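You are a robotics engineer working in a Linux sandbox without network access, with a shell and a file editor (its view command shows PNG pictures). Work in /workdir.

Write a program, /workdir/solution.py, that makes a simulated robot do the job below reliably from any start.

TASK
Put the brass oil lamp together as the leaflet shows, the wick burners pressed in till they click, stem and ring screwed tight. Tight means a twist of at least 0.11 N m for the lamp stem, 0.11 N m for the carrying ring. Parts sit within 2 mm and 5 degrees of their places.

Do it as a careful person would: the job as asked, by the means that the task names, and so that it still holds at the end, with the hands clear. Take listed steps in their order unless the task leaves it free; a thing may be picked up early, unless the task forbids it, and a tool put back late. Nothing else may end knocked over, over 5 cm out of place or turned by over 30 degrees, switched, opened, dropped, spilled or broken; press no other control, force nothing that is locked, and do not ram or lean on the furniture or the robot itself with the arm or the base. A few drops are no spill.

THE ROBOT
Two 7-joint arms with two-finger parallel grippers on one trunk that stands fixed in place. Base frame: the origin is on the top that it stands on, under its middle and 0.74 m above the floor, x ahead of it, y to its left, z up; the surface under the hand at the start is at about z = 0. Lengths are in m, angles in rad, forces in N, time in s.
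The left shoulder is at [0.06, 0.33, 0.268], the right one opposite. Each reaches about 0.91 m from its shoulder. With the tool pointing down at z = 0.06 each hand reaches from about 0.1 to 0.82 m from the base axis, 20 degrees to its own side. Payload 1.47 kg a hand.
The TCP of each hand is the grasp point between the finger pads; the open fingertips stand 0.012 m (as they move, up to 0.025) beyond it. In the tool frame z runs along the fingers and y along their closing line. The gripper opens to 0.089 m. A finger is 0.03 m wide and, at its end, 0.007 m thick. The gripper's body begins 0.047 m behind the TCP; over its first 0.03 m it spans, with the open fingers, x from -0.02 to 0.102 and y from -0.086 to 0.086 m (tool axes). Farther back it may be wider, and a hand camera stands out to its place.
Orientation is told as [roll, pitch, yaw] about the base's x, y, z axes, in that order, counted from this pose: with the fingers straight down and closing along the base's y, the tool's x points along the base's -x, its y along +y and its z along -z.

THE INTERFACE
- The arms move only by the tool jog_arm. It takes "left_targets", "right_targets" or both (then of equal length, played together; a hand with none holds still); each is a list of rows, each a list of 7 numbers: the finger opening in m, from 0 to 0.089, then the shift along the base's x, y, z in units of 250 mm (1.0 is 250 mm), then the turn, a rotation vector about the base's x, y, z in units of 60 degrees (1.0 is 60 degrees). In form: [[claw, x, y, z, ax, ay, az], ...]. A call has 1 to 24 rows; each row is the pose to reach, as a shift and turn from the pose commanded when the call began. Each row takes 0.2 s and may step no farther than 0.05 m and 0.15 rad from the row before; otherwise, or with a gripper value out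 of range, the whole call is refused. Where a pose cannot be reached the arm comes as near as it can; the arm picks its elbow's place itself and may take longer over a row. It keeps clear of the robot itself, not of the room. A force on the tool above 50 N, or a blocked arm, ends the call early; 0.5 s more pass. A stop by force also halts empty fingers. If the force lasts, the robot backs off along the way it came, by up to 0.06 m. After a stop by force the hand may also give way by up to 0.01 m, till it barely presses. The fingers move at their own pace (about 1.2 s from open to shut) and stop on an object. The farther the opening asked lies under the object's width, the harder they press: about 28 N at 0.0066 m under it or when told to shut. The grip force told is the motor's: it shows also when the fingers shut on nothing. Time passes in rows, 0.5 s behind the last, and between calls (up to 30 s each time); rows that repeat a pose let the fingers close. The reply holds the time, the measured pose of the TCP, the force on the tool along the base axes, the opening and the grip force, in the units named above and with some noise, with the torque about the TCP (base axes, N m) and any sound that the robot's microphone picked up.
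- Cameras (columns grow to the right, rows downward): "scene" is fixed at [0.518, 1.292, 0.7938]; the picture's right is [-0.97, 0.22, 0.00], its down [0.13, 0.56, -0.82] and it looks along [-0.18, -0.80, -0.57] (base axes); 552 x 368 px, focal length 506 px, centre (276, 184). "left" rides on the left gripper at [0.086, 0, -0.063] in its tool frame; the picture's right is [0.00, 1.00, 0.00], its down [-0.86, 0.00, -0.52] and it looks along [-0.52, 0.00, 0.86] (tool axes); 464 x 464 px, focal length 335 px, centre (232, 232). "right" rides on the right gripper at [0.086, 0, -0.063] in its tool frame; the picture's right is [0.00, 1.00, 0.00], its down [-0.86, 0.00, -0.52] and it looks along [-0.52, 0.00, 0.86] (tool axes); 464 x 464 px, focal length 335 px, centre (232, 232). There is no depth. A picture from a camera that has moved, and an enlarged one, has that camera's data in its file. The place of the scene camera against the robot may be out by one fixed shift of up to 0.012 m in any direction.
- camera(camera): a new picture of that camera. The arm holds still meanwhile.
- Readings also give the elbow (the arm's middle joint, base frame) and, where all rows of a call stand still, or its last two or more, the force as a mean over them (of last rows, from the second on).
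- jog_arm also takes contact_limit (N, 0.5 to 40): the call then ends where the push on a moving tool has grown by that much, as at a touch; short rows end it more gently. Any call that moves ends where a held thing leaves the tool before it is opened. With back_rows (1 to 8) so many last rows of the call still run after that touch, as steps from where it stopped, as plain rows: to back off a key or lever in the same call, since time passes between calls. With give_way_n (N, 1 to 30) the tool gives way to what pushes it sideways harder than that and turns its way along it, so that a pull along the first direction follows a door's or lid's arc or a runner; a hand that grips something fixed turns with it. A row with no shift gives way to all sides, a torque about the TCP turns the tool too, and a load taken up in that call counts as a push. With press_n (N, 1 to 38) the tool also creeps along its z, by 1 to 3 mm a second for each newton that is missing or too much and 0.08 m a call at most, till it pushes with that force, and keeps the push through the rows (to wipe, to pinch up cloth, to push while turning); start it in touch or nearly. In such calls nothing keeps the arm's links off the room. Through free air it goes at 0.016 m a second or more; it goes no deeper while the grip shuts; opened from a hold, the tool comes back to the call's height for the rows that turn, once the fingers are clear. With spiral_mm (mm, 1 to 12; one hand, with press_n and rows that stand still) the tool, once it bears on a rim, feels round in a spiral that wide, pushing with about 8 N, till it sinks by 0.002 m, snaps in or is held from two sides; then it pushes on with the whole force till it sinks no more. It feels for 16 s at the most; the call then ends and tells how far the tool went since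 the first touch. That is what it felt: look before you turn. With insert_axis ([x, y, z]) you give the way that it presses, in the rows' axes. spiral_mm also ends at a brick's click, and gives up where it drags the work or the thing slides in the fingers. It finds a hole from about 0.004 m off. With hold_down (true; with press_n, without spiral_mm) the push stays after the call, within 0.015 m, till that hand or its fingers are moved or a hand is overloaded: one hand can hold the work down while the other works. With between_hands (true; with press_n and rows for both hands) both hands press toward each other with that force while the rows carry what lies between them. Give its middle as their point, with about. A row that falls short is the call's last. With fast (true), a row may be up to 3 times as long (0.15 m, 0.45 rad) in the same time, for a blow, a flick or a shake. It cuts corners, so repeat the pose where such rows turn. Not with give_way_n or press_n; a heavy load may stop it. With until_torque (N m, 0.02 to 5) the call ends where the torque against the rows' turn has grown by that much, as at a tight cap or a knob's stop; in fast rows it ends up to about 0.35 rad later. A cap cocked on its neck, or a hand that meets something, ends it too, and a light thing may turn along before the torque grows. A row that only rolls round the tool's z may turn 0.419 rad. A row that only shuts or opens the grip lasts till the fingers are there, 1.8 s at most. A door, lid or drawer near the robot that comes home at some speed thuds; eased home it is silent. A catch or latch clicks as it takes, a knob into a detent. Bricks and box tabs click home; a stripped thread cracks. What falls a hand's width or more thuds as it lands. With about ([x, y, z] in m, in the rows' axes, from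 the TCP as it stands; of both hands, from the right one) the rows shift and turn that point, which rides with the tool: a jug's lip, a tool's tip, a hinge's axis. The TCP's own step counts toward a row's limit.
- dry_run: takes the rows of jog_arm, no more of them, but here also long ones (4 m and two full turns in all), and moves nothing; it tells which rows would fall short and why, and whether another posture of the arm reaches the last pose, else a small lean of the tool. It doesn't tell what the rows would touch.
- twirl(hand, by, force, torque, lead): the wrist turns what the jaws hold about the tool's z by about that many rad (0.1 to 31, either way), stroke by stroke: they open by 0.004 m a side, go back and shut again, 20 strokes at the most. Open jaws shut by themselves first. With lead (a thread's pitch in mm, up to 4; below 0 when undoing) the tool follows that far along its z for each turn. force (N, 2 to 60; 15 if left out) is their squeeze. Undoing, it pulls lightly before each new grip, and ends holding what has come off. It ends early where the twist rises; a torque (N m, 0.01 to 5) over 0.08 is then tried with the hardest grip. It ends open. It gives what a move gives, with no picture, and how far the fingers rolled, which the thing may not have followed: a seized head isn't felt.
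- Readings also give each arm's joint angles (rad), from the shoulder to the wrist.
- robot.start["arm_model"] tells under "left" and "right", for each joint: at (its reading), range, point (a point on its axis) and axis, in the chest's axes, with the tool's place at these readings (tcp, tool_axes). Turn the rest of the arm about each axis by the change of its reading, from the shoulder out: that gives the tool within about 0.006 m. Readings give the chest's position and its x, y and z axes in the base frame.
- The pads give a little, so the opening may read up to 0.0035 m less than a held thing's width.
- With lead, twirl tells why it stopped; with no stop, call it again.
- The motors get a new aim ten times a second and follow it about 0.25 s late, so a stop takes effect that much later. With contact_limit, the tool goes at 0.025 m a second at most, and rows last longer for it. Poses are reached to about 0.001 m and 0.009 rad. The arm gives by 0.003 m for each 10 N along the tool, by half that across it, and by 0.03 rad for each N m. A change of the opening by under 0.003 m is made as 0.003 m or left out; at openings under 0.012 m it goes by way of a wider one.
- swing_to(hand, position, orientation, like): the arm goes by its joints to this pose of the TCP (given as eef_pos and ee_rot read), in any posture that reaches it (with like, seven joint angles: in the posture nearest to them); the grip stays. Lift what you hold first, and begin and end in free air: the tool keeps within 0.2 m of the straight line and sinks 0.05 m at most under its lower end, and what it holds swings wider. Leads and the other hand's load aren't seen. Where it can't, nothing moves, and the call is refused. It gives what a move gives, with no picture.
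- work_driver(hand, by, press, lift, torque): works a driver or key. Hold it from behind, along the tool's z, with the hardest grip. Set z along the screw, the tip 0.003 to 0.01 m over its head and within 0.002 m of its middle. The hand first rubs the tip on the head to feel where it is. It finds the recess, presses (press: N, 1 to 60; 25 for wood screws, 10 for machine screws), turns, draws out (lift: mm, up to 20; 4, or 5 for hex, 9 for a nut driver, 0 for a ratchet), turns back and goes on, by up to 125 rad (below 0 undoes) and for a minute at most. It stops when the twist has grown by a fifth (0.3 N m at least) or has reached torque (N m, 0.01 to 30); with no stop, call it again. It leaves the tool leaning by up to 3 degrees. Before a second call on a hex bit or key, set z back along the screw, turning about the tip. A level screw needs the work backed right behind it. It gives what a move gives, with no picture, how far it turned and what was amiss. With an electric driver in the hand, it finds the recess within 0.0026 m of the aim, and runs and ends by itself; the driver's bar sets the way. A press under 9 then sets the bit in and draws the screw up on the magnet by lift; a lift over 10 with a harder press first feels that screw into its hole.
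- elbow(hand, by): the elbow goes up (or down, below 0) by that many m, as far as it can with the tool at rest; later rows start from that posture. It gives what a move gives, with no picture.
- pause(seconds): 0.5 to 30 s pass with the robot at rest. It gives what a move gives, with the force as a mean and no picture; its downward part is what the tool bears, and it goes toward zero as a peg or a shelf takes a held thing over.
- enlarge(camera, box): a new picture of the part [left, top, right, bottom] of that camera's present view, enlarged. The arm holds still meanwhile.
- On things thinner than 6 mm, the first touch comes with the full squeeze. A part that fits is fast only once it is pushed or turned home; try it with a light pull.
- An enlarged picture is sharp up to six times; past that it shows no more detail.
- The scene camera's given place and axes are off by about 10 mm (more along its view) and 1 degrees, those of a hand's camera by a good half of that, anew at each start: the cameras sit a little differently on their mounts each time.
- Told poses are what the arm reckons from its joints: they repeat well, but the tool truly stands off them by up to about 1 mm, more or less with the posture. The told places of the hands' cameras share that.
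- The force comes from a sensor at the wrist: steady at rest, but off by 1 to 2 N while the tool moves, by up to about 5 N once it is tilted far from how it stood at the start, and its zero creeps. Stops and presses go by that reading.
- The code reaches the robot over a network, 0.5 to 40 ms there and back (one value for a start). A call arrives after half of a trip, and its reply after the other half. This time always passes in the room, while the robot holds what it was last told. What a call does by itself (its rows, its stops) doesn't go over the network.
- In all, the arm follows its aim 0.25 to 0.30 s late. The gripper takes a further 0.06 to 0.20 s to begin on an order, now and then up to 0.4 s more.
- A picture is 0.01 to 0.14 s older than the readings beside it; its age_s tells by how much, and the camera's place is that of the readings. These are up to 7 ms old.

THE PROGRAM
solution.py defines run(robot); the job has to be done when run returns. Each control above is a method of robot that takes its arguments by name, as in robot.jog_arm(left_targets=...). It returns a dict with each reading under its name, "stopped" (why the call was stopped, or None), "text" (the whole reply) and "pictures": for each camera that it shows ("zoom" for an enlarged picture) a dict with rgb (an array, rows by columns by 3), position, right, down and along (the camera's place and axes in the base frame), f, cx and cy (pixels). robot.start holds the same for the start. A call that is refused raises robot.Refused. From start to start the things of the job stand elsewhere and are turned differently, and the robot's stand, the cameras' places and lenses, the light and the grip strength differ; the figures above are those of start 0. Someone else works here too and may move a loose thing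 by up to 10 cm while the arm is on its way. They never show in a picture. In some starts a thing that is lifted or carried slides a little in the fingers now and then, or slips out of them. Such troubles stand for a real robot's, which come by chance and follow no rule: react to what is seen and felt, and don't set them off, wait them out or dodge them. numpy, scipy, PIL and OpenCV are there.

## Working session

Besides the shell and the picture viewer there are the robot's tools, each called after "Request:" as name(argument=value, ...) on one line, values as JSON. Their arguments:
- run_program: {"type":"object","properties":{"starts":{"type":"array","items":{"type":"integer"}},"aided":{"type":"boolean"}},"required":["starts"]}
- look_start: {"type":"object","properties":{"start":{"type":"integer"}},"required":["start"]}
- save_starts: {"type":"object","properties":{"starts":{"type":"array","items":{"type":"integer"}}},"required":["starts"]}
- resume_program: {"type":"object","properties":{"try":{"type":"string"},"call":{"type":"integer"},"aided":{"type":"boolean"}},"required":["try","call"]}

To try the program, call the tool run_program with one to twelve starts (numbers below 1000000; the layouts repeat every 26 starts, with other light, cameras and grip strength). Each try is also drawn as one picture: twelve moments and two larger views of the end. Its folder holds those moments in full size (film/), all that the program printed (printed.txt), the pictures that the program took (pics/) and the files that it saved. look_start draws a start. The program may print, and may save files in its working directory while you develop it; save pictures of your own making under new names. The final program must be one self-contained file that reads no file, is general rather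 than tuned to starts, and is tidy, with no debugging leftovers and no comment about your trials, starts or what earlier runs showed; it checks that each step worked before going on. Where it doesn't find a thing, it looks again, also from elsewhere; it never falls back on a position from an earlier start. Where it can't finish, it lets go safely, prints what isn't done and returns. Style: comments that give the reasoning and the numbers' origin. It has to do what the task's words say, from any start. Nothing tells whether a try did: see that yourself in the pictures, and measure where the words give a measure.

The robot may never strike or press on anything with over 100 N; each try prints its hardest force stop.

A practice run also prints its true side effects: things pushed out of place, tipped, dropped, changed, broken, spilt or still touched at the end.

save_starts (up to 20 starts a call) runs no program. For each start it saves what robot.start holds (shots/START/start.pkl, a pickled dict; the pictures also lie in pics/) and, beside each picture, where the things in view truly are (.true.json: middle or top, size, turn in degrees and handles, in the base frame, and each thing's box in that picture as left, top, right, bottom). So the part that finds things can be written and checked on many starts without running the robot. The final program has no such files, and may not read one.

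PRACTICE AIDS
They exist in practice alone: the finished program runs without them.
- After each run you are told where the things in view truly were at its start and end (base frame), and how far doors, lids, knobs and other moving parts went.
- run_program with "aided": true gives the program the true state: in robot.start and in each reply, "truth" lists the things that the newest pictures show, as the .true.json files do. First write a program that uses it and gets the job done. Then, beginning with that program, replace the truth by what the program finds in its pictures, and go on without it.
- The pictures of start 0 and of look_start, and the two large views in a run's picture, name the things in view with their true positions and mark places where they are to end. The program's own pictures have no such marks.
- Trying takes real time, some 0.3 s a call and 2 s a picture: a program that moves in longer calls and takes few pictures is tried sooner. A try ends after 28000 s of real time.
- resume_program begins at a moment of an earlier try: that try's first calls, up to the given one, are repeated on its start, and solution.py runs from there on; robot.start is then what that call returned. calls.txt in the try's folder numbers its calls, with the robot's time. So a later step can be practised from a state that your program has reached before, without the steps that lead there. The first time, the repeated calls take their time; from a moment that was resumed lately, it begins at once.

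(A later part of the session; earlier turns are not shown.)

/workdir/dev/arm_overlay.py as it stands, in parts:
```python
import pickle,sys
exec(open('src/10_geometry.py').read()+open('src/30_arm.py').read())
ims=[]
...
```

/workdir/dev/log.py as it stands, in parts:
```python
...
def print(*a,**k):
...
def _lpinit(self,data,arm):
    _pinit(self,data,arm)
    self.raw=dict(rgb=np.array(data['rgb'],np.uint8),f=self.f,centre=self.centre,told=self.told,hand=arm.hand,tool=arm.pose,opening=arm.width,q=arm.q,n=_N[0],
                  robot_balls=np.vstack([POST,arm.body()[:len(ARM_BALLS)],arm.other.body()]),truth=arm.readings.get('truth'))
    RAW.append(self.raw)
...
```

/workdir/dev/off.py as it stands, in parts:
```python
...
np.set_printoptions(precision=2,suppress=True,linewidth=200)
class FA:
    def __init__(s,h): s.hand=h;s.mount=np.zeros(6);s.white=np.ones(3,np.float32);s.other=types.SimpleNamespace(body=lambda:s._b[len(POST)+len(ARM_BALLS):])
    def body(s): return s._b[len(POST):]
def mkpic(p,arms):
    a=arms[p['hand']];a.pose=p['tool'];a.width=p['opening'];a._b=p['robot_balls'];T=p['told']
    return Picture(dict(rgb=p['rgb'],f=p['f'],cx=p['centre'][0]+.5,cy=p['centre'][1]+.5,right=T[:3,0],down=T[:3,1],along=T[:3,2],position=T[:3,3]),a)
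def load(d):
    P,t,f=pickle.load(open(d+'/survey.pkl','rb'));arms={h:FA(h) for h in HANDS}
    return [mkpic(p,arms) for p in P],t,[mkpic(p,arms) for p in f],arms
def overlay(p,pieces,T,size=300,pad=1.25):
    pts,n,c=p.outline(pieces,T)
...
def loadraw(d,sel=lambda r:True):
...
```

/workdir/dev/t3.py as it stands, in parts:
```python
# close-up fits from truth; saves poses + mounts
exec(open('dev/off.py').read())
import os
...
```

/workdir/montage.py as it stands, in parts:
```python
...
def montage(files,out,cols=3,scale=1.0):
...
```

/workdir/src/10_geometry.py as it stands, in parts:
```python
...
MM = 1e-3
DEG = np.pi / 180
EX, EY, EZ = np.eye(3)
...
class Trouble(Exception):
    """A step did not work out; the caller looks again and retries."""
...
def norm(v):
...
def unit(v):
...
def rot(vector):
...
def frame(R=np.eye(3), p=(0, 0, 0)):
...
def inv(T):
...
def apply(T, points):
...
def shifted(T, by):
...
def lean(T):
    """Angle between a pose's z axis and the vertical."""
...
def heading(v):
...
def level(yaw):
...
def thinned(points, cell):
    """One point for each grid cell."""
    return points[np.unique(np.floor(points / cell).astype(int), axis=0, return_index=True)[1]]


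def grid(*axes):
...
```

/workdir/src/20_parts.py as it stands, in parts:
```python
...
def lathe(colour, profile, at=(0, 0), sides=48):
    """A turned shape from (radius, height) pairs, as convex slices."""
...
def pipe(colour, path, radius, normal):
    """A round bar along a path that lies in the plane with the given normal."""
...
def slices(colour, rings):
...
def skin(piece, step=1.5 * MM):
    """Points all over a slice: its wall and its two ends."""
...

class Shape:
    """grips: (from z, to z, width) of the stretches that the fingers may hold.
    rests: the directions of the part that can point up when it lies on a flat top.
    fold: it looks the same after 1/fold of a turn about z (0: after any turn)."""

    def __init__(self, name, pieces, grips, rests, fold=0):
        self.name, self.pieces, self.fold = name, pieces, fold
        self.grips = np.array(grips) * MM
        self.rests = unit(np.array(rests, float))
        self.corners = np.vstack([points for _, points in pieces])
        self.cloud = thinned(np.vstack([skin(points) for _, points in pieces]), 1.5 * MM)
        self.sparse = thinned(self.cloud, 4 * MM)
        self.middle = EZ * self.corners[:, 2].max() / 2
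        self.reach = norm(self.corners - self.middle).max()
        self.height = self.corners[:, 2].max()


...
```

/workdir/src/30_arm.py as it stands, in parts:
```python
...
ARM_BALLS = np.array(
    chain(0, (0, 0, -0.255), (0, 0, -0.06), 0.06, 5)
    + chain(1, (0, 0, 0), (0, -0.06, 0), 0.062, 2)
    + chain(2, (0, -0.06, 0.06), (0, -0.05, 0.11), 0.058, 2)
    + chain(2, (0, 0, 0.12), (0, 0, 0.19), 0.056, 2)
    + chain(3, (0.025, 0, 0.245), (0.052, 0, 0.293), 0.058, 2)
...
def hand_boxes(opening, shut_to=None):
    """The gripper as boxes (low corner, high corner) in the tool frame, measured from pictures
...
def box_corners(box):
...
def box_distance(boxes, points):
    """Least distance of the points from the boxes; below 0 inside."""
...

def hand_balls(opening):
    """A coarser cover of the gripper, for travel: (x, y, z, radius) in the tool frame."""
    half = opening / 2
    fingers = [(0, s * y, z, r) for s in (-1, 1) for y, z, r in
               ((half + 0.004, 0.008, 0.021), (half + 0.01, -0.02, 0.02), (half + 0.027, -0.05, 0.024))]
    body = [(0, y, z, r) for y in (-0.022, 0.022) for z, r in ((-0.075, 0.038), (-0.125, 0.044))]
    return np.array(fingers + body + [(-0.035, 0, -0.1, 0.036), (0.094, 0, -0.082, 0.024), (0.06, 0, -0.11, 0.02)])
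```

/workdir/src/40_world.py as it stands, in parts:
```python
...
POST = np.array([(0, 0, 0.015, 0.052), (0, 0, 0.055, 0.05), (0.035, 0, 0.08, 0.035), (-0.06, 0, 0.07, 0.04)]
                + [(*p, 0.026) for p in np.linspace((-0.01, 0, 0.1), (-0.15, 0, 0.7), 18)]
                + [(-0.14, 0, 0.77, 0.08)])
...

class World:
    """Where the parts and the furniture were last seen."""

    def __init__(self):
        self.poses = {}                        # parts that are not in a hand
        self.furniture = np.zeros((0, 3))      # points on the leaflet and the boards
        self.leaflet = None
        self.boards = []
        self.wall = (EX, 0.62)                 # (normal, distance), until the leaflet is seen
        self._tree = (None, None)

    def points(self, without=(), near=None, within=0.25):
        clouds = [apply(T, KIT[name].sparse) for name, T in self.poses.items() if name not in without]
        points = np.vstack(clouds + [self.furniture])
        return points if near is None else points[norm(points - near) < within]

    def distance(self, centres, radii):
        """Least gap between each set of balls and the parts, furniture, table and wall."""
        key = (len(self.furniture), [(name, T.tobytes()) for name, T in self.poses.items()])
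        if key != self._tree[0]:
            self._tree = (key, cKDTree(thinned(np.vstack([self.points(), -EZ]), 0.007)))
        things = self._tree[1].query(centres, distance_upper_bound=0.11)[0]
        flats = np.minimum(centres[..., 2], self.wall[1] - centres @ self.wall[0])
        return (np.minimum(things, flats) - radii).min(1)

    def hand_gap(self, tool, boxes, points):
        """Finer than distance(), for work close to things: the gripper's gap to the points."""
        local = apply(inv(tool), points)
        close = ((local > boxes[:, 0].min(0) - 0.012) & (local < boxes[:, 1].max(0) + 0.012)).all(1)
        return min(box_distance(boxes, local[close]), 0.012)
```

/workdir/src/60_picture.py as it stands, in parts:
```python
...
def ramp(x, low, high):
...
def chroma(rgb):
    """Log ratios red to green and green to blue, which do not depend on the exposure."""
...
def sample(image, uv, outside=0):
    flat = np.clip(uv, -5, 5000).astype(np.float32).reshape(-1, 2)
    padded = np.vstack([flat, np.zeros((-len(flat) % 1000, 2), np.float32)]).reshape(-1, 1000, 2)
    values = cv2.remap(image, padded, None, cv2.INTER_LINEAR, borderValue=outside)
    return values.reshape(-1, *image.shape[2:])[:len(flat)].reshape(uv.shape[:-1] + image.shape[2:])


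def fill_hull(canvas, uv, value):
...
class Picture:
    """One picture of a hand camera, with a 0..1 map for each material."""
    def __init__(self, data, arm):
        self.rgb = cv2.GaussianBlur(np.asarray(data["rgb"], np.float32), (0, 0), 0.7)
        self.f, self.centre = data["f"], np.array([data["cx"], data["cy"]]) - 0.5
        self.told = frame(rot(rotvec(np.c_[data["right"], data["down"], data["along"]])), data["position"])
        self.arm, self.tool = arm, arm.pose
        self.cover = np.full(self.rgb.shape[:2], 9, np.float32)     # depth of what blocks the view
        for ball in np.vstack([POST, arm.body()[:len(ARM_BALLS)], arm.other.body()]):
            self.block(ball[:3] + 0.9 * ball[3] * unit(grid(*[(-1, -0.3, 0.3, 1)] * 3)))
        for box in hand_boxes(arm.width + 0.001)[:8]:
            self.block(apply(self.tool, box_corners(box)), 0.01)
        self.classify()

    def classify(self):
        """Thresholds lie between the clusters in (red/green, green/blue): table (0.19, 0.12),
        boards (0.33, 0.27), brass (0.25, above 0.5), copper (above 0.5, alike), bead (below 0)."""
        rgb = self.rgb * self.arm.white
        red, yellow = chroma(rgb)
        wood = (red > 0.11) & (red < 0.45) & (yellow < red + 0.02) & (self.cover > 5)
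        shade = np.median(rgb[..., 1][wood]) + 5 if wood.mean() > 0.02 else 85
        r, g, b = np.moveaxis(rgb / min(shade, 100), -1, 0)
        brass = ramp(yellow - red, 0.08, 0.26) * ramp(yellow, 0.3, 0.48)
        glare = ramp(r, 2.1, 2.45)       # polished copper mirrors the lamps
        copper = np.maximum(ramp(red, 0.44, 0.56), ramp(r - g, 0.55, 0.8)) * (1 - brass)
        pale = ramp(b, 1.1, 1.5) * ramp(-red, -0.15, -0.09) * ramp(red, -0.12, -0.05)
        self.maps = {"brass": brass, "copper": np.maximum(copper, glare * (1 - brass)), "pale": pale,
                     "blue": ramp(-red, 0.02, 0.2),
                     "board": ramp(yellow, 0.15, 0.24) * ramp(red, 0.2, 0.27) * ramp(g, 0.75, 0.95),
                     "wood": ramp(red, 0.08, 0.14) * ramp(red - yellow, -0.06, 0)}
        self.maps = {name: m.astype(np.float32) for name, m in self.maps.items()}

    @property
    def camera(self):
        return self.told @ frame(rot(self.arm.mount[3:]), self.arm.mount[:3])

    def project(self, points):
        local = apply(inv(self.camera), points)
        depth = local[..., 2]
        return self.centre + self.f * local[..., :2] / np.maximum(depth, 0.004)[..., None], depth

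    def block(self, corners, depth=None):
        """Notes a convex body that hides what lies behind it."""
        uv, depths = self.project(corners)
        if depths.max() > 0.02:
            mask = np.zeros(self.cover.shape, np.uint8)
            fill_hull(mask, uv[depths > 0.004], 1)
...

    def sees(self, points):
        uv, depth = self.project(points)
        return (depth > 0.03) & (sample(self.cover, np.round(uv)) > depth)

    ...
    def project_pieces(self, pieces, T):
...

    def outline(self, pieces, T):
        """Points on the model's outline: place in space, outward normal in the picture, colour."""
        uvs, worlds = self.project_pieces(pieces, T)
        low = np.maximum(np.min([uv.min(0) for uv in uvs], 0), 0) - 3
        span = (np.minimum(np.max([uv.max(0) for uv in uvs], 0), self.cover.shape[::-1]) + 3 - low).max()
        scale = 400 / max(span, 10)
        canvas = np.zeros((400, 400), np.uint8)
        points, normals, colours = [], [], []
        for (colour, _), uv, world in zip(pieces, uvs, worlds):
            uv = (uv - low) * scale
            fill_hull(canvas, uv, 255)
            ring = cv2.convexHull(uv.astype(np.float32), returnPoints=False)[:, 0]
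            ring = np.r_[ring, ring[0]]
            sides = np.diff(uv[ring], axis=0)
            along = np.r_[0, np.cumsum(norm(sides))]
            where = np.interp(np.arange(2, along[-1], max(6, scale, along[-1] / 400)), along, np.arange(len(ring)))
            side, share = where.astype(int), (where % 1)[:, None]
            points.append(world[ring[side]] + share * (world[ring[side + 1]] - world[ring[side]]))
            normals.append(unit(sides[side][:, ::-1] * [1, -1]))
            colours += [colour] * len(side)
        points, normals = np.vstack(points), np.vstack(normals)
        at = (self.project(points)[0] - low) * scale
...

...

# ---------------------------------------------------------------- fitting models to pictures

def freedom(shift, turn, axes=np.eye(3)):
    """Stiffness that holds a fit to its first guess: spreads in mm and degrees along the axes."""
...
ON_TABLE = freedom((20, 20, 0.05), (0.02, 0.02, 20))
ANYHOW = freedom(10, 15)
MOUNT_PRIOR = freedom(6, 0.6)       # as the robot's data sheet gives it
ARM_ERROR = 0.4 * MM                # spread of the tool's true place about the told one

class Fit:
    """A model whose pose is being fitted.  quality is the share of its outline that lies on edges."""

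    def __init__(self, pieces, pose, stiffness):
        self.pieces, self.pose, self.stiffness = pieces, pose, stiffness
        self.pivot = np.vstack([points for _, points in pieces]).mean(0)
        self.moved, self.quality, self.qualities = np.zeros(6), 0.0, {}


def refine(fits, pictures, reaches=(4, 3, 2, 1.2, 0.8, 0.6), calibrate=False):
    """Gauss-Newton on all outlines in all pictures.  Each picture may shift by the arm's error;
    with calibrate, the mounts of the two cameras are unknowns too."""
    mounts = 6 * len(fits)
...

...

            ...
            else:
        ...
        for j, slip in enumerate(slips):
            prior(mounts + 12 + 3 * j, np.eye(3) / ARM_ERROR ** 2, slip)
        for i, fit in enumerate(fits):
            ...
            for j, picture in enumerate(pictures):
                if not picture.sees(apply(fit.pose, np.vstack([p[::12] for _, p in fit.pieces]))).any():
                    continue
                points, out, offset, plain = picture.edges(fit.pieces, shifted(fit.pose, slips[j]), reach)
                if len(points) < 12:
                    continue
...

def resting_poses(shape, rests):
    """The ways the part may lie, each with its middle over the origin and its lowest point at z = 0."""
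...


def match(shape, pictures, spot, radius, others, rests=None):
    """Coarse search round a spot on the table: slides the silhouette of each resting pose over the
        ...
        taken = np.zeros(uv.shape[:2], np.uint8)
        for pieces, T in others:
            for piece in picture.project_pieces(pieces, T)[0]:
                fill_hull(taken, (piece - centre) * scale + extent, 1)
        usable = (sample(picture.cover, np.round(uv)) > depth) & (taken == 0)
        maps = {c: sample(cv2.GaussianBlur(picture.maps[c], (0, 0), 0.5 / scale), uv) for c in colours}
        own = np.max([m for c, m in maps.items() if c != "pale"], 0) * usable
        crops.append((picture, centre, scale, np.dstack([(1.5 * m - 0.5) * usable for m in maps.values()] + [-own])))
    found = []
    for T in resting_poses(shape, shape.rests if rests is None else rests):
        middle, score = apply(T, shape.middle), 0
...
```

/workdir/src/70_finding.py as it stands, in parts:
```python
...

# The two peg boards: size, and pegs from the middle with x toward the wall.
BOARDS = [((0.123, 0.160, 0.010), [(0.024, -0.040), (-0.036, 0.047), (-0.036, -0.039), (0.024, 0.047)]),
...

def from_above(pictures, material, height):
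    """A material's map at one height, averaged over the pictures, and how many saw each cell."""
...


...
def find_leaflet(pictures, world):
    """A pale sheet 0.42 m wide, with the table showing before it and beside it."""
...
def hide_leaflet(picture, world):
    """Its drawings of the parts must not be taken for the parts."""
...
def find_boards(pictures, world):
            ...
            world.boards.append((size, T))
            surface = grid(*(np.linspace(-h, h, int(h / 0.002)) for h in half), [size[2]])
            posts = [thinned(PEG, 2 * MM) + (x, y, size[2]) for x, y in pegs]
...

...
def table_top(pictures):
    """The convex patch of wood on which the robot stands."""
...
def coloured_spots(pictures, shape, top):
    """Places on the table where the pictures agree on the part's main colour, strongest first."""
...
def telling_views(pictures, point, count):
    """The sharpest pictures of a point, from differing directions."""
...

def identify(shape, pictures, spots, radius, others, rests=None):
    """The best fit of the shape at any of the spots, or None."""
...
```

```bash
cd /workdir && python3 - <<'EOF'
s=open('src/20_parts.py').read()
i=s.index('class Shape:')
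s=s[:i]+'''def placed(pieces, T):
    return [(colour, apply(T, points)) for colour, points in pieces]


class Shape:
    """grips: (from z, to z, width) of the round stretches that the fingers may hold.
    rests: directions of the part that point up when it lies on a flat top, the usual one first.
    fold: it looks the same after 1/fold of a turn about z (0: after any turn)."""

    def __init__(self, name, pieces, grips, rests, fold=0):
        self.name, self.pieces, self.fold = name, pieces, fold
        self.grips = np.array(grips) * MM
        self.rests = unit(np.array(rests, float))
        self.corners = np.vstack([points for _, points in pieces])
        self.cloud = thinned(np.vstack([skin(points) for _, points in pieces]), 1.5 * MM)
        self.sparse = thinned(self.cloud, 4 * MM)
        self.height = self.corners[:, 2].max()
        self.middle = EZ * self.height / 2
        self.reach = norm(self.corners - self.middle).max()


CUP_RADIUS, CUP_TOP, SHANK = 55 * MM, 38 * MM, 11 * MM
CUPS = [CUP_RADIUS * level(a * DEG) + CUP_TOP * EZ for a in (270, 30, 150)]


def font_pieces():
    pieces = lathe("brass", [(9.3, 0), (9.3, 3.2), (19.4, 7), (26.2, 14), (29.1, 23), (28.2, 30.7), (23, 40), (23, 50)])
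    for cup in CUPS:
        out = level(heading(cup))
        pieces += lathe("brass", [(5, 15), (8.6, 21), (8.6, 38)], cup[:2] / MM, 24)
        pieces += pipe("brass", [r * out + z * EZ for r, z in ((24, 19), (38, 17), (48, 18.7), (55, 19.8))],
                       5.6, np.cross(EZ, out))
    return pieces


def shield_pieces():
    half = np.array([(0, 2.3), (19.9, 10.3), (30.7, 25), (28.8, 38), (16, 44.9), (0, 47)])
    x, z = np.vstack([half, half[-2:0:-1] * [-1, 1]]).T
    plate = [np.c_[x, np.full(len(x), y), z] for y in (28.7, 31.4)]
    strut = [np.array([(-3, y, 12.5), (3, y, 12.5), (3, y, 17.6), (-3, y, 17.6)]) for y in (8, 29)]
    return slices("copper", plate) + slices("brass", strut) + lathe("brass", [(9, 0), (9, 26)])


def ring_pieces():
    a = np.arange(25) * np.pi / 12
    return (lathe("brass", [(8, 0), (8, 12), (5, 16)])
            + pipe("brass", np.c_[18.1 * np.sin(a), 0 * a, 35.7 - 18.1 * np.cos(a)], 4, EY))


# The foot's lowest 6 mm are a dark pad, so its brass is modelled as undercut.
FOOT = Shape("lamp foot",
             lathe("brass", [(1, 0), (65.2, 6), (58, 12), (40, 16), (24, 24), (14, 33), (15.2, 40)])
             + lathe("steel", [(4, 40), (4, 51), (3, 52)]),
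             [], [EZ])
STEM = Shape("lamp stem",
             lathe("brass", [(13.7, 0), (13.7, 2.5), (11.3, 5), (12.6, 8), (12.6, 30), (7.7, 39),
                             (11, 43), (11, 46), (4, 46), (4, 197)])
             + lathe("steel", [(3, 197), (3, 205), (2.2, 206)]),
             [(171, 197, 8), (50, 76, 8)], [EZ, (1, 0, 0.05)])
BEAD = Shape("glazed bead",
             lathe("blue", [(9, 0), (9, 2.1), (8.2, 5.3), (13, 10), (13, 22), (8.2, 26.7), (9, 29.9), (9, 32)]),
             [(10, 22, 26)], [EZ, EX])
FONT = Shape("oil font", font_pieces(), [(19, 31, 58), (40, 50, 46)], [EZ, -EZ], fold=3)
BURNER = Shape("wick burner",
               lathe("copper", [(2.9, 0), (4, 1), (4, 11), (7, 11), (7, 22), (3.7, 24)])
               + lathe("pale", [(2.8, 24), (3, 30), (1.6, 33)]),
               [(11, 22, 14)], [EX])
LID = Shape("font lid",
            lathe("brass", [(19, 0), (19, 6), (24.1, 6), (24.1, 7.5), (8, 17), (8, 30)]),
            [(18, 30, 16)], [EZ, (0.82, 0, -0.57)])
SHIELD = Shape("light shield", shield_pieces(), [(0, 26, 18)], [-EY], fold=1)
RING = Shape("carrying ring", ring_pieces(), [(0, 12, 16)], [(0, 1, -0.09)], fold=2)

# Everything on the table, the most conspicuous first.
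KIT = {"foot": FOOT, "stem": STEM, "font": FONT, "shield": SHIELD, "lid": LID, "ring": RING, "bead": BEAD,
       "burner 1": BURNER, "burner 2": BURNER, "burner 3": BURNER}

'''
s=s.replace("[EZ, (1, 0, 0.05)]","[EZ, (1, 0, -0.05)]")
open('src/20_parts.py','w').write(s)

s=open('src/30_arm.py').read()
s=s.replace('''def hand_balls(opening):''','''def box_entry(box, eye, rays):
    """How far along each ray from the eye the box begins, in ray lengths; infinite for a miss."""
    ends = (box - eye)[:, None] / np.where(np.abs(rays) < 1e-9, 1e-9, rays)
    enter, leave = ends.min(0).max(1), ends.max(0).min(1)
    return np.where((enter < leave) & (enter > 0), enter, np.inf)


def hand_balls(opening):''')
open('src/30_arm.py','w').write(s)

s=open('src/60_picture.py').read()
s=s.replace('''        for ball in np.vstack([POST, arm.body()[:len(ARM_BALLS)], arm.other.body()]):
            self.block(ball[:3] + 0.9 * ball[3] * unit(grid(*[(-1, -0.3, 0.3, 1)] * 3)))
        for box in hand_boxes(arm.width + 0.001)[:8]:
            self.block(apply(self.tool, box_corners(box)), 0.01)
''','''        for ball in np.vstack([POST] + [a.body()[:len(ARM_BALLS)] for a in (arm, arm.other)]):
            self.block(ball[:3] + 0.9 * ball[3] * unit(grid(*[(-1, -0.3, 0.3, 1)] * 3)))
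        self.block_boxes(arm.pose, hand_boxes(arm.width)[:8])
        self.block_boxes(arm.other.pose, hand_boxes(arm.other.width))
''')
s=s.replace('''    def sees(self, points):''','''    def block_boxes(self, tool, boxes):
        """Fingers are close to what they hold, so their depth is worked out for each pixel."""
        view = inv(tool) @ self.camera
        for box in boxes:
            uv, depths = self.project(apply(tool, box_corners(box)))
            if depths.min() > 0.004:
                mask = np.zeros(self.cover.shape, np.uint8)
                fill_hull(mask, uv, 1)
                v, u = np.nonzero(mask)
                rays = np.c_[(np.c_[u, v] - self.centre) / self.f, np.ones(len(u))] @ view[:3, :3].T
                self.cover[v, u] = np.minimum(self.cover[v, u], box_entry(box, view[:3, 3], rays))

    def sees(self, points):''')
i=s.index('    def outline(');j=s.index('# ---------------------------------------------------------------- fitting')
s=s[:i]+'''    def outline(self, pieces, T, others=()):
        """Points on the model's outline: place in space, outward normal in the picture, colour.
        Left out are those that the other pieces hide, or back with the same colour."""
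        uvs, worlds = self.project_pieces(pieces, T)
        low = np.maximum(np.min([uv.min(0) for uv in uvs], 0), 0) - 3
        span = (np.minimum(np.max([uv.max(0) for uv in uvs], 0), self.cover.shape[::-1]) + 3 - low).max()
        scale = 400 / max(span, 10)
        canvas = np.zeros((400, 400), np.uint8)
        points, normals, colours = [], [], []
        for (colour, _), uv, world in zip(pieces, uvs, worlds):
            uv = (uv - low) * scale
            fill_hull(canvas, uv, 255)
            ring = cv2.convexHull(uv.astype(np.float32), returnPoints=False)[:, 0]
            ring = np.r_[ring, ring[0]]
            sides = np.diff(uv[ring], axis=0)
            along = np.r_[0, np.cumsum(norm(sides))]
            where = np.interp(np.arange(2, along[-1], max(6, scale, along[-1] / 400)), along, np.arange(len(ring)))
            side, share = where.astype(int), (where % 1)[:, None]
            points.append(world[ring[side]] + share * (world[ring[side + 1]] - world[ring[side]]))
            normals.append(unit(sides[side][:, ::-1] * [1, -1]))
            colours += [colour] * len(side)
        points, normals, colours = np.vstack(points), np.vstack(normals), np.array(colours, str)
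        at, depth = self.project(points)
        beside = (at - low) * scale + 2.5 * normals
        # Steel mirrors its surroundings and has no colour to go by.
        keep = (sample(canvas, beside, 255) == 0) & self.sees(points) & (colours != "steel")
        if others:
            for (colour, _), uv, world in zip(others, *self.project_pieces(others, np.eye(4))):
                uv = (uv - low) * scale
                if (uv.max(0) > 0).all() and (uv.min(0) < 400).all():
                    canvas[:] = 0
                    fill_hull(canvas, uv, 255)
                    behind = (colours != colour) & (self.project(world.mean(0))[1] > depth + 0.008)
                    keep &= behind | (sample(canvas, beside) == 0)
        return points[keep], normals[keep], colours[keep]

    def edges(self, pieces, T, reach, others=()):
        """Looks across the outline, within reach, for the place where each colour ends.
        Gives the points, their outward directions in space, the offsets (m) and how plain each is."""
        points, normals, colours = self.outline(pieces, T, others)
        if not len(points):
            return points, points, np.zeros(0), np.zeros(0)
        uv, depth = self.project(points)
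        span = max(reach * self.f / np.median(depth), 2.0)
        step = max(span / 14, 0.7)
        n = int(span / step) + 5
        offsets = np.arange(-n, n + 1) * step
        lines = uv[:, None] + offsets[:, None] * normals[:, None]
        inside = np.zeros(lines.shape[:2])
        for colour in set(colours):
            inside[colours == colour] = sample(self.maps[colour], lines[colours == colour])
        across = np.array([1, 1, 1, 1, 0, -1, -1, -1, -1]) / 4
        rgb = sample(self.rgb, lines)
        # Before a background of like colour, a sharp step in brightness still counts for a little.
        contrast = norm(ndimage.correlate1d(np.log(rgb + 12), across, axis=1))
        faint = 0.3 * ndimage.correlate1d(inside, across.clip(0), axis=1) * ramp(contrast, 0.2, 0.45)
        fall = np.maximum(ndimage.correlate1d(inside, across, axis=1), faint)
        slope = norm(np.gradient(rgb, axis=1))
        free = ndimage.minimum_filter1d(sample(self.cover, np.round(lines)), 5, axis=1) > depth[:, None] - 0.004
        merit = fall * np.sqrt(slope) * free * np.exp(-0.7 * (offsets / span) ** 2)
        k, rows = merit[:, 4:-4].argmax(1) + 4, np.arange(len(uv))
        plain = ramp((fall * free)[rows, k], 0.15, 0.5)
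        k += slope[rows[:, None], k[:, None] + [-1, 0, 1]].argmax(1) - 1
        a, b, c = (slope[rows, k + i] for i in (-1, 0, 1))
        pixels = offsets[k] + step * np.clip(0.5 * (a - c) / np.minimum(a - 2 * b + c, -1e-6), -0.6, 0.6)
        local = np.c_[normals, -((uv - self.centre) * normals).sum(1) / self.f]
        found = points, local @ self.camera[:3, :3].T, pixels * depth / self.f, plain
        return [column[free[:, n]] for column in found]


'''+s[j:]
s=s.replace('''    padded = np.vstack([flat, np.zeros((-len(flat) % 1000, 2), np.float32)])''','''    padded = np.vstack([flat, np.zeros((1000 - len(flat) % 1000, 2), np.float32)])''')
s=s.replace('''    """A model whose pose is being fitted.  quality is the share of its outline that lies on edges."""

    def __init__(self, pieces, pose, stiffness):
        self.pieces, self.pose, self.stiffness = pieces, pose, stiffness
        self.pivot = np.vstack([points for _, points in pieces]).mean(0)
''','''    """A model whose pose is being fitted, among other pieces that stay where they are.
    quality is the share of its outline that lies on edges."""

    def __init__(self, pieces, pose, stiffness, others=(), pivot=None):
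        self.pieces, self.pose, self.stiffness, self.others = pieces, pose, stiffness, others
        self.pivot = np.vstack([points for _, points in pieces]).mean(0) if pivot is None else pivot
''')
s=s.replace('''def refine(fits, pictures, reaches=(4, 3, 2, 1.2, 0.8, 0.6), calibrate=False):
    """Gauss-Newton on all outlines in all pictures.  Each picture may shift by the arm's error;
    with calibrate, the mounts of the two cameras are unknowns too."""''','''def refine(fits, pictures, reaches=(6, 5, 4, 3, 2, 1.4, 1, 0.7), calibrate=False, anchor=None):
    """Gauss-Newton on all outlines in all pictures, with edges sought within shrinking reaches (mm).
    Each picture may shift by the arm's error, except the anchor: the poses then come out as the arm
    in that posture reckons them.  With calibrate, the cameras' mounts are unknowns too."""''')
s=s.replace('''np.eye(3) / ARM_ERROR ** 2, slip)''','''np.eye(3) / (1e-6 if pictures[j] is anchor else ARM_ERROR) ** 2, slip)''')
s=s.replace('''                if not picture.sees(apply(fit.pose, np.vstack([p[::12] for _, p in fit.pieces]))).any():
                    continue
                points, out, offset, plain = picture.edges(fit.pieces, shifted(fit.pose, slips[j]), reach)
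''','''                if not picture.sees(apply(fit.pose, np.vstack([p[::6] for _, p in fit.pieces]))).any():
                    continue
                points, out, offset, plain = picture.edges(fit.pieces, shifted(fit.pose, slips[j]), reach, fit.others)
''')
s=s.replace('ARM_ERROR = 0.4 * MM ','ARM_ERROR = 0.5 * MM ')
s=s.replace('''def resting_poses(shape, rests):''','''def any_way_up(shape):
    """Directions all round the part, some 20 degrees apart, leaving out those that look alike."""
    ups = []
    for polar in np.arange(0, 181, 20 if shape.fold else 15) * DEG:
        count = max(1, round(16 * np.sin(polar) / shape.fold)) if shape.fold else 1
        for around in np.arange(count) * 2 * np.pi / (count * max(shape.fold, 1)):
            ups.append(np.sin(polar) * level(around - np.pi / 2) + np.cos(polar) * EZ)
    return ups


def resting_poses(shape, rests):''')
s=s.replace("def match(shape, pictures, spot, radius, others, rests=None):","def match(shape, pictures, spot, radius, others, rests):")
s=s.replace("resting_poses(shape, shape.rests if rests is None else rests)","resting_poses(shape, rests)")
s=s.replace('''        for pieces, T in others:
            for piece in picture.project_pieces(pieces, T)[0]:
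                fill_hull(taken, (piece - centre) * scale + extent, 1)
''','''        for _, piece in others:
            fill_hull(taken, (picture.project(piece)[0] - centre) * scale + extent, 1)
''')
s=s.replace('''"pale": pale,
''','''"pale": pale, "steel": pale,
''').replace('''if c != "pale"], 0)''','''if c not in ("pale", "steel")], 0)''')
s=s.replace('''    @property
    def camera(self):
        return self.told @ frame(rot(self.arm.mount[3:]), self.arm.mount[:3])
''','''    @property
    def camera(self):
        if self._mount is not self.arm.mount:
            self._mount = self.arm.mount
            self._camera = self.told @ frame(rot(self._mount[3:]), self._mount[:3])
        return self._camera
''').replace("self.arm, self.tool = arm, arm.pose\n","self.arm, self._mount, self._camera = arm, None, None\n")
s=s.replace('''        local = apply(inv(self.camera), points)
        depth = local[..., 2]''','''        local = (points - self.camera[:3, 3]) @ self.camera[:3, :3]
        depth = local[..., 2]''')
open('src/60_picture.py','w').write(s)

s=open('src/40_world.py').read()
i=s.index('class World:')
s=s[:i]+'''class World:
    """Where the parts and the furniture were last seen."""

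    def __init__(self):
        self.poses = {}                        # parts that are not in a hand
        self.furniture = np.zeros((0, 3))      # points on the leaflet and the boards
        self.leaflet = None
        self.boards = []
        self.top = None                        # map of the table top
        self.wall = (EX, 0.62)                 # (normal, distance), until the leaflet is seen
        self._tree = (None, None)

    def pieces(self, without=()):
        return [piece for name, T in self.poses.items() if name not in without for piece in placed(KIT[name].pieces, T)]

    def points(self, near, without=()):
        """Points on everything that a hand at this place could touch, dense where its fingers are."""
        clouds = [apply(T, KIT[name].cloud) for name, T in self.poses.items() if name not in without]
        return graded(np.vstack(clouds + [self.furniture]), near)

    def tree(self):
        key = (len(self.furniture), [(name, T.tobytes()) for name, T in self.poses.items()])
        if key != self._tree[0]:
            clouds = [apply(T, KIT[name].sparse) for name, T in self.poses.items()]
            self._tree = (key, cKDTree(thinned(np.vstack(clouds + [self.furniture, -EZ]), 0.007)))
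        return self._tree[1]

    def distance(self, centres, radii):
        """Least gap between each set of balls and the parts, furniture, table and wall."""
        things = self.tree().query(centres, distance_upper_bound=0.11)[0]
        flats = np.minimum(centres[..., 2], self.wall[1] - centres @ self.wall[0])
        return (np.minimum(things, flats) - radii).min(1)


def graded(points, near):
    away = norm(points - near)
    return np.vstack([points[away < 0.025], thinned(points[(away >= 0.025) & (away < 0.06)], 3 * MM),
                      thinned(points[(away >= 0.06) & (away < 0.26)], 6 * MM)])


def hand_gap(tool, boxes, points):
    """Finer than World.distance, for work close to things: the gripper's gap to the points."""
    local = apply(inv(tool), points)
    close = ((local > boxes[:, 0].min(0) - 0.012) & (local < boxes[:, 1].max(0) + 0.012)).all(1)
    return min(box_distance(boxes, local[close]), 0.012)

'''
open('src/40_world.py','w').write(s)

s=open('src/10_geometry.py').read()
s=s.replace('''    return points[np.unique(np.floor(points / cell).astype(int), axis=0, return_index=True)[1]]''','''    cells = np.floor(points / cell).astype(np.int64) @ [1 << 40, 1 << 20, 1]
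    return points[np.unique(cells, return_index=True)[1]]''')
open('src/10_geometry.py','w').write(s)

s=open('src/70_finding.py').read()
s=s.replace("int(h / 0.002)","int(h / 0.00075)")
s=s.replace('''def from_above(pictures''','''def balance_colours(pictures, arm):
    """Sets the camera's gains so that the table before the robot has its usual colour."""
    own = [p for p in pictures if p.arm is arm]
    table = grid(np.arange(0.1, 0.45, 0.01), np.arange(-0.3, 0.5, 0.01), [0])
    seen = [sample(p.rgb, p.project(table)[0])[p.sees(table) & (unit(p.told[:3, 3] - table)[:, 2] > 0.8)] for p in own]
    red, yellow = np.median(chroma(np.vstack(seen)), axis=1)
    arm.white = np.exp(np.clip([0.185 - red, 0, yellow - 0.115], -0.2, 0.2)).astype(np.float32)
    for picture in own:
        picture.classify()


def from_above(pictures''',1)
i=s.index('def identify(')
s=s[:i]+'''def likely_poses(name, pictures, world):
    """(score, pose) at each spot of the part's colour that no other part explains, best first."""
    shape, others = KIT[name], world.pieces([name])
    known = np.vstack([apply(T, KIT[n].sparse) for n, T in world.poses.items() if n != name] + [9 * EX])
    spots = [s for s in coloured_spots(pictures, shape, world.top) if norm(known[:, :2] - s[:2]).min() > 0.004]
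    guesses = []
    for spot in spots[:30 if shape is FOOT else 16]:
        views = telling_views(pictures, spot + 0.015 * EZ, 3)
        if views:
            guesses += match(shape, views, spot, min(0.8 * shape.reach, 0.045), others, shape.rests)[:3]
    return sorted(guesses, key=lambda g: -g[0])


def best_fit(shape, poses, pictures, others):
    fits = [refine([Fit(shape.pieces, T, ANYHOW, others)], telling_views(pictures, apply(T, shape.middle), 5))
            for T in poses]
    return max(fits, key=lambda fit: fit.quality)


def recognise(name, guess, pictures, world):
    """The best fit near the guessed pose: as guessed, else lying as usual, else any way up."""
    shape, others = KIT[name], world.pieces([name])
    best = best_fit(shape, [guess], pictures, others)
    for rests in (shape.rests, any_way_up(shape)):
        if best.quality < SURE:
            spot = apply(guess, shape.middle)
            found = match(shape, pictures[-3:], spot, 0.6 * min(shape.reach, 0.05), others, rests)
            best = max(best, best_fit(shape, [T for _, T in found[:6]], pictures, others), key=lambda fit: fit.quality)
    return best


def calibrate_on_foot(pictures, world):
    """The foot is large enough to be found while the cameras' mounts are still 10 mm off."""
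    score, T = max(likely_poses("foot", pictures, world), key=lambda g: g[0], default=(0, None))
    if score < 0.4:
        raise Trouble("the lamp foot was not found")
    fit = Fit(FOOT.pieces, frame(p=np.r_[T[:2, 3], 0]), ON_TABLE)
    world.poses["foot"] = refine([fit], pictures, (16, 12, 8, 5, 3, 2, 1.5), calibrate=True).pose

'''
s=s.replace('''# The two peg boards''','''# Shares of a model's outline that lie on edges: a plain match, and the least that is believed.
SURE, CREDIBLE = 0.85, 0.7

# The two peg boards''')
open('src/70_finding.py','w').write(s)

s=open('dev/off.py').read()
i=s.index('class FA');j=s.index('def mkpic')
s=s[:i]+'''class FA:
    def __init__(s,h): s.hand=h;s.mount=np.zeros(6);s.white=np.ones(3,np.float32);s.other=types.SimpleNamespace(body=lambda:s._b[len(POST)+len(ARM_BALLS):],pose=frame(p=(0,0,5)),width=0.05)
    def body(s): return s._b[len(POST):]
'''+s[j:]
s=s.replace("""T=p['told']
    return Picture(""","""T=p['told']
    if 'opose' in p: a.other.pose=p['opose'];a.other.width=p['owidth'];a.mount=p['mount'];a.white=p['white']
    r=Picture(""").replace("""position=T[:3,3]),a)
""","""position=T[:3,3]),a)
    if 'opose' not in p:
        for b in a._b[len(POST)+2*len(ARM_BALLS):]: r.block(b[:3]+0.9*b[3]*unit(grid(*[(-1,-.3,.3,1)]*3)))
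    return r
""")
open('dev/off.py','w').write(s)
s=open('dev/log.py').read()
s=s.replace("n=_N[0],","n=_N[0],opose=arm.other.pose,owidth=arm.other.width,mount=arm.mount,white=arm.white,")
open('dev/log.py','w').write(s)
EOF
cat > dev/t5.py <<'EOF'
exec(open('dev/off.py').read())
for d in sys.argv[1:]:
    A,arms=loadraw(d);P=A[:20];w=World();t0=time.time()
    G={}
    for p in A:
        t=p.raw.get('of')
        if t and t['name']!='fingers': G.setdefault((t['name'],tuple(t['centre']),t['tilt']),[]).append(p)
    for a in arms.values(): balance_colours(P,a)
    for p in A: p.classify()
    find_leaflet(P,w)
    for p in A: hide_leaflet(p,w)
    w.top=table_top(P);calibrate_on_foot(P,w)
    F=[v for k,v in G.items() if k[0]=='lamp foot'][0]
    w.poses['foot']=refine([Fit(FOOT.pieces,w.poses['foot'],ON_TABLE)],P+F,calibrate=True).pose
    find_boards(P,w)
    print(d,round(time.time()-t0),[(a.white,a.mount*[1e3,1e3,1e3,57,57,57]) for a in arms.values()])
    for n in list(KIT)[1:]:
        sh=KIT[n];t0=time.time();g=likely_poses(n,P,w);t1=time.time()
        k=min([k for k in G if k[0]==sh.name],key=lambda k:norm(apply(g[0][1],sh.middle)-k[1]))
        wrong=max([s for s,T in g if all(norm(apply(T,sh.middle)-kk[1])>0.04 for kk in G if kk[0]==sh.name)],default=0)
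        f0=best_fit(sh,[T for _,T in g[:3]],P,w.pieces())
        f=recognise(n,f0.pose,G[k][:2],w);w.poses[n]=f.pose
        c=apply(f.pose,(sh.corners.max(0)+sh.corners.min(0))/2)
        print(f"  {n} s{g[0][0]:.2f}/{wrong:.2f} q{f0.quality:.2f}>{f.quality:.2f} {np.round((c-k[1])*1e3,1)} t{lean(f.pose)/DEG:.0f}/{k[2]} {t1-t0:.0f}+{time.time()-t1:.0f}s",end='')
    print()
EOF
export OMP_NUM_THREADS=1 OPENBLAS_NUM_THREADS=1; (python3 dev/t5.py runs/009_start{0,3,9} > /tmp/o1 2>&1 &  python3 dev/t5.py runs/009_start{19,22,24} > /tmp/o2 2>&1; wait); cat /tmp/o1 /tmp/o2 | sed 's/array//g; s/, dtype=float32//g; s/  */ /g'
```

```text
runs/009_start0 17 [(([1., 1., 1.]), ([ -6.62, 0.87, -12.88, 0.39, 0.63, -0.31])), (([0.98, 1. , 1.01]), ([ 3.9 , 1.04, 2.95, 0.13, -0.27, 0.27]))]
 stem s0.38/0.19 q0.92>0.86 [ 0.6 -0.4 1.3] t0/0 14+0s font s0.40/0.10 q0.48>0.97 [ 8.4 19.1 10.9] t34/34 3+8s shield s0.69/-0.05 q0.89>1.00 [ 0.1 0.1 -1.8] t91/90 5+1s lid s0.86/0.44 q1.00>0.98 [ 0.4 0.8 -1.5] t1/0 4+1s ring s0.70/-0.19 q0.83>0.97 [ 0.8 1.3 -2.4] t96/95 4+1s bead s0.80/0.00 q0.87>0.91 [-0.5 0.5 -2.7] t2/0 1+1sTraceback (most recent call last):
 File "/workdir/dev/t5.py", line 22, in <module>
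 f=recognise(n,f0.pose,G[k][:2],w);w.poses[n]=f.pose
 File "<string>", line 1153, in recognise
 File "<string>", line 950, in match
cv2.error: OpenCV(4.12.0) /io/opencv/modules/imgproc/src/smooth.dispatch.cpp:293: error: (-215:Assertion failed) ksize.width > 0 && ksize.width % 2 == 1 && ksize.height > 0 && ksize.height % 2 == 1 in function 'createGaussianKernels'

runs/009_start19 17 [(([0.99, 1. , 0.99]), ([-9.08, 2.45, 1.38, 0.34, -0.29, 0.41])), (([0.99, 1. , 1.01]), ([ 8.39, -2.79, 5.05, 0.52, -0.02, 0.81]))]
 stem s0.27/0.08 q0.91>0.89 [0.2 0. 2. ] t0/0 12+1s font s0.48/0.07 q0.90>0.97 [ 9.2 -21.7 -2.7] t6/6 5+1s shield s0.66/0.04 q0.92>0.98 [ 0.1 0.3 -0.7] t90/90 6+0s lid s0.89/0.39 q1.00>0.98 [ 0. 0.8 -1.3] t1/0 4+1s ring s0.47/-0.13 q0.58>0.95 [ 0.6 0.5 -1.2] t110/110 6+1s bead s0.81/-0.31 q0.83>0.89 [ 0.4 0. -1.7] t2/0 2+1s burner 1 s0.60/0.50 q0.70>0.95 [ 0. 0.4 -0.9] t90/90 4+1s burner 2 s0.51/0.51 q0.49>0.00 [ 17.6 105.4 3.1] t79/90 5+2s burner 3 s0.50/0.50 q0.48>0.00 [-179.2 451.7 1.7] t86/90 5+3s
runs/009_start22 14 [(([0.97, 1. , 1.04]), ([ 2.83, 4.45, -8.04, -0.47, -0.5 , -0.01])), (([0.96, 1. , 1.04]), ([-3.05, 1.2 , -5.9 , 0.52, 0.5 , 0.1 ]))]
 stem s0.53/0.06 q0.94>0.90 [-0.4 -0.4 0.7] t0/0 9+0s font s0.61/0.05 q0.87>0.97 [ 5.7 -22.8 -1.3] t0/0 2+1s shield s0.63/-0.02 q0.93>0.97 [ 0.1 -0. -0. ] t90/90 3+0s lid s0.89/0.44 q0.99>0.99 [ 0.1 0.5 -1.1] t1/0 3+1s ring s0.72/-0.21 q0.73>0.96 [-1. -0.5 -1.4] t96/95 3+1s bead s0.49/0.00 q0.72>0.85 [-0.6 0.7 -1.6] t2/0 1+3s burner 1 s0.59/0.59 q0.33>0.00 [-376.2 -333.2 15.8] t105/90 3+2s burner 2 s0.53/0.53 q0.71>0.00 [ 384.7 -198.7 -2.1] t86/90 4+2s burner 3 s0.53/0.53 q0.52>0.00 [70.8 66.4 6.7] t86/90 5+2s
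runs/009_start24 14 [(([1.02, 1. , 0.99]), ([ 3.78, 1.62, -1.5 , -0.37, -0.14, 0.3 ])), (([0.98, 1. , 1.01]), ([-6.91, 5.25, -3.55, 0.95, -0.08, -0.13]))]
 stem s0.55/0.10 q0.85>0.81 [-0.9 -0.6 -0.8] t1/0 12+6s font s0.64/0.07 q0.95>0.97 [23.2 -5.1 -3.3] t4/4 3+1s shield s0.55/-0.04 q0.94>0.92 [-0.3 -0. -2.7] t71/71 4+0s lid s0.90/0.36 q0.99>0.97 [-1. 0.2 -1.9] t2/0 3+1s ring s0.20/-0.35 q0.51>0.96 [-0.9 0.6 -2.7] t109/109 4+1s bead s0.54/-0.31 q0.74>0.92 [-0.5 1.3 -2.1] t2/0 1+1s burner 1 s0.65/0.62 q0.78>0.00 [120.4 185.9 -1.6] t87/90 4+2s burner 2 s0.65/0.62 q0.66>0.92 [ 0.1 0.4 -1.4] t90/90 4+0s burner 3 s0.62/0.62 q0.56>0.00 [ 194.8 -221.3 19.7] t78/90 4+2s
```

```bash
cd /workdir && cat > dev/t6.py <<'EOF'
exec(open('dev/off.py').read())
SH={s.name:s for s in KIT.values()}
D=[]
for d in sorted(glob.glob('runs/009*')):
    A,arms=loadraw(d);poses,m=pickle.load(open(d+'/close.pkl','rb'))
    for h in m: arms[h].mount=m[h]
    for k,T in poses.items():
        sh=SH[k[0]]
        if sh in(FOOT,BURNER) or sh in(LID,BEAD) and k[2]==0:
            c=np.array(k[1]);pv=sh.middle
            if sh is FOOT: c=c-EZ*.02;pv=EZ*.006
            if sh is not BURNER: T=frame(p=c-pv)
            for p in A:
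                of=p.raw.get('of')
                if (of and tuple(of.get('centre',()))==k[1]) or (not of and sh in (FOOT,LID) and p.sees(apply(T,sh.corners)).all()):
                    f=refine([Fit(sh.pieces,T,freedom(10,0.01),pivot=pv)],[p])
                    if f.quality>.85: D.append((d[-7:],p.arm.hand,k[0],bool(of),apply(inv(p.told),c),apply(inv(p.camera),apply(f.pose,pv)),p.told[:3,:3],p.raw['q']))
pickle.dump(D,open('/tmp/D.pkl','wb'))
EOF
cat > /tmp/b.py <<'EOF'
exec(open('dev/off.py').read())
D=pickle.load(open('/tmp/D.pkl','rb'))
keys=sorted({d[:2] for d in D});K=len(keys);idx=np.array([keys.index(d[:2]) for d in D])
X=np.array([d[4] for d in D]);M=np.array([d[5] for d in D]);R=np.array([d[6] for d in D]);foot=np.array([d[2]=='lamp foot' for d in D]);close=np.array([d[3] for d in D])
def loc(x):
    m=x[:7*K].reshape(K,7)[idx];g=x[7*K:]
    P=X+foot[:,None]*R[:,2]*g[0]*MM-m[:,:3]*MM
    return np.einsum('nji,nj->ni',rot(m[:,3:6]*DEG),P),m,g
def res(x,free):
    P,m,g=loc(x);u=P[:,:2]/P[:,2:];u=u*(1+m[:,6:]/100+g[1]/100*(u**2).sum(1)[:,None])
    e=(u-M[:,:2]/M[:,2:])*P[:,2:]*1e3
    return np.r_[e.ravel(),(x[:7*K].reshape(K,7)/[12,12,12,1.2,1.2,1.2,free[0]]).ravel(),g/free[1:]]
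for free in ([1e-4,1e-4,1e-4],[1e-4,10,1e-4],[10,10,1e-4],[10,10,10]):
    r=least_squares(res,np.zeros(7*K+2),args=(np.array(free),));e=r.fun[:2*len(D)].reshape(-1,2)
    P,m,g=loc(r.x)
    print(free,'rms close %.2f far %.2f'%(e[close].std(),e[~close].std()),'g',g,'f',r.x[6:7*K:7],'depth err',[ (np.mean(v).round(1),np.std(v).round(1)) for v in [(M-P)[s,2]*1e3 for s in (foot&close,foot&~close)]])
    if free[1]==10 and free[0]<1: print(r.x[:7*K].reshape(K,7)[:,:6],np.bincount(idx))
EOF
export OMP_NUM_THREADS=1 OPENBLAS_NUM_THREADS=1; python3 dev/t6.py; python3 /tmp/b.py | sed 's/np.float64//g'
```

```text
[0.0001, 0.0001, 0.0001] rms close 0.50 far 0.50 g [ 0. -0.] f [-0.  0. -0.  0.  0. -0. -0. -0. -0. -0.  0. -0.] depth err [((0.3), (1.0)), ((-2.2), (1.5))]
[0.0001, 10, 0.0001] rms close 0.47 far 0.50 g [ 0.68 -0.  ] f [-0.  0. -0.  0.  0. -0. -0. -0. -0. -0.  0. -0.] depth err [((0.6), (0.9)), ((-1.8), (1.5))]
[[ -5.9    1.27 -13.9    0.39   0.5   -0.25]
 [  4.26   1.47   2.39   0.15  -0.3    0.12]
 [ -4.03  -2.49  -4.3   -0.02   0.4   -0.34]
 [  5.13  -4.57  -0.49   0.19   0.55  -0.25]
 [ -2.56  -1.5   10.11  -0.14   0.82   0.73]
 [ -3.9    1.3   -7.72  -0.09  -0.68   1.36]
 [ -9.28   2.64   0.6    0.31  -0.26   0.47]
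 [  8.43  -2.65   6.17   0.54  -0.03   0.8 ]
 [  2.7    4.62  -9.65  -0.54  -0.49  -0.02]
 [ -3.58   0.74  -5.79   0.45   0.54   0.2 ]
 [  4.07   2.2   -2.67  -0.36  -0.21   0.42]
 [ -6.54   5.23  -3.4    0.94  -0.14  -0.11]] [24 14 24  5 18  9 21 15 25 12 27 14]
[10, 10, 0.0001] rms close 0.47 far 0.48 g [ 0.72 -0.  ] f [-0.85  0.31 -0.4   0.05  1.38 -2.   -0.88 -0.18 -0.38 -1.4   0.25 -0.3 ] depth err [((2.6), (4.1)), ((-0.2), (3.5))]
[10, 10, 10] rms close 0.47 far 0.48 g [ 0.72 -0.19] f [-0.95  0.33 -0.4   0.1   1.37 -1.96 -0.91 -0.08 -0.35 -1.42  0.2  -0.24] depth err [((2.8), (4.1)), ((0.0), (3.5))]
```

```bash
cd /workdir && cat > /tmp/c.py <<'EOF'
exec(open('dev/off.py').read())
ims=[]
for d in ('runs/009_start22','runs/009_start24'):
    P,arms=loadraw(d,lambda r:'of' not in r);poses,m=pickle.load(open(d+'/close.pkl','rb'));w=World()
    for h in m: arms[h].mount=m[h]
    for a in arms.values(): balance_colours(P,a)
    find_leaflet(P,w)
    for p in P: hide_leaflet(p,w)
    w.top=table_top(P)
    for k,T in poses.items():
        if 'burner' not in k[0]: w.poses[[n for n in KIT if KIT[n].name==k[0]][0]]=T
    g=likely_poses('burner 1',P,w);seen=[]
    for s,T in g:
        c=apply(T,BURNER.middle)
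        if all(norm(c-x)>.03 for x in seen) and len(seen)<7:
            seen.append(c);print(round(s,2),c,end=' ')
            p=telling_views(P,c,3)[0];ims.append(overlay(p,BURNER.pieces,T,150,3))
    print()
montage(ims,'/tmp/m.png',7)
EOF
python3 /tmp/c.py
```

```text
0.58 [-0.02 -0.34  0.02] 0.56 [ 0.51 -0.18  0.01] 0.53 [0.37 0.01 0.01] 0.53 [0.05 0.28 0.02] 0.51 [ 0.02 -0.29  0.01] 0.47 [0.37 0.13 0.01] 0.43 [0.09 0.37 0.01] 
0.64 [ 0.25 -0.12  0.01] 0.62 [0.37 0.07 0.01] 0.58 [-0.01 -0.33  0.02] 0.57 [ 0.75 -0.01  0.01] 0.52 [0.05 0.27 0.02] 0.5 [0.11 0.35 0.02] 0.47 [0.27 0.23 0.01] 
```

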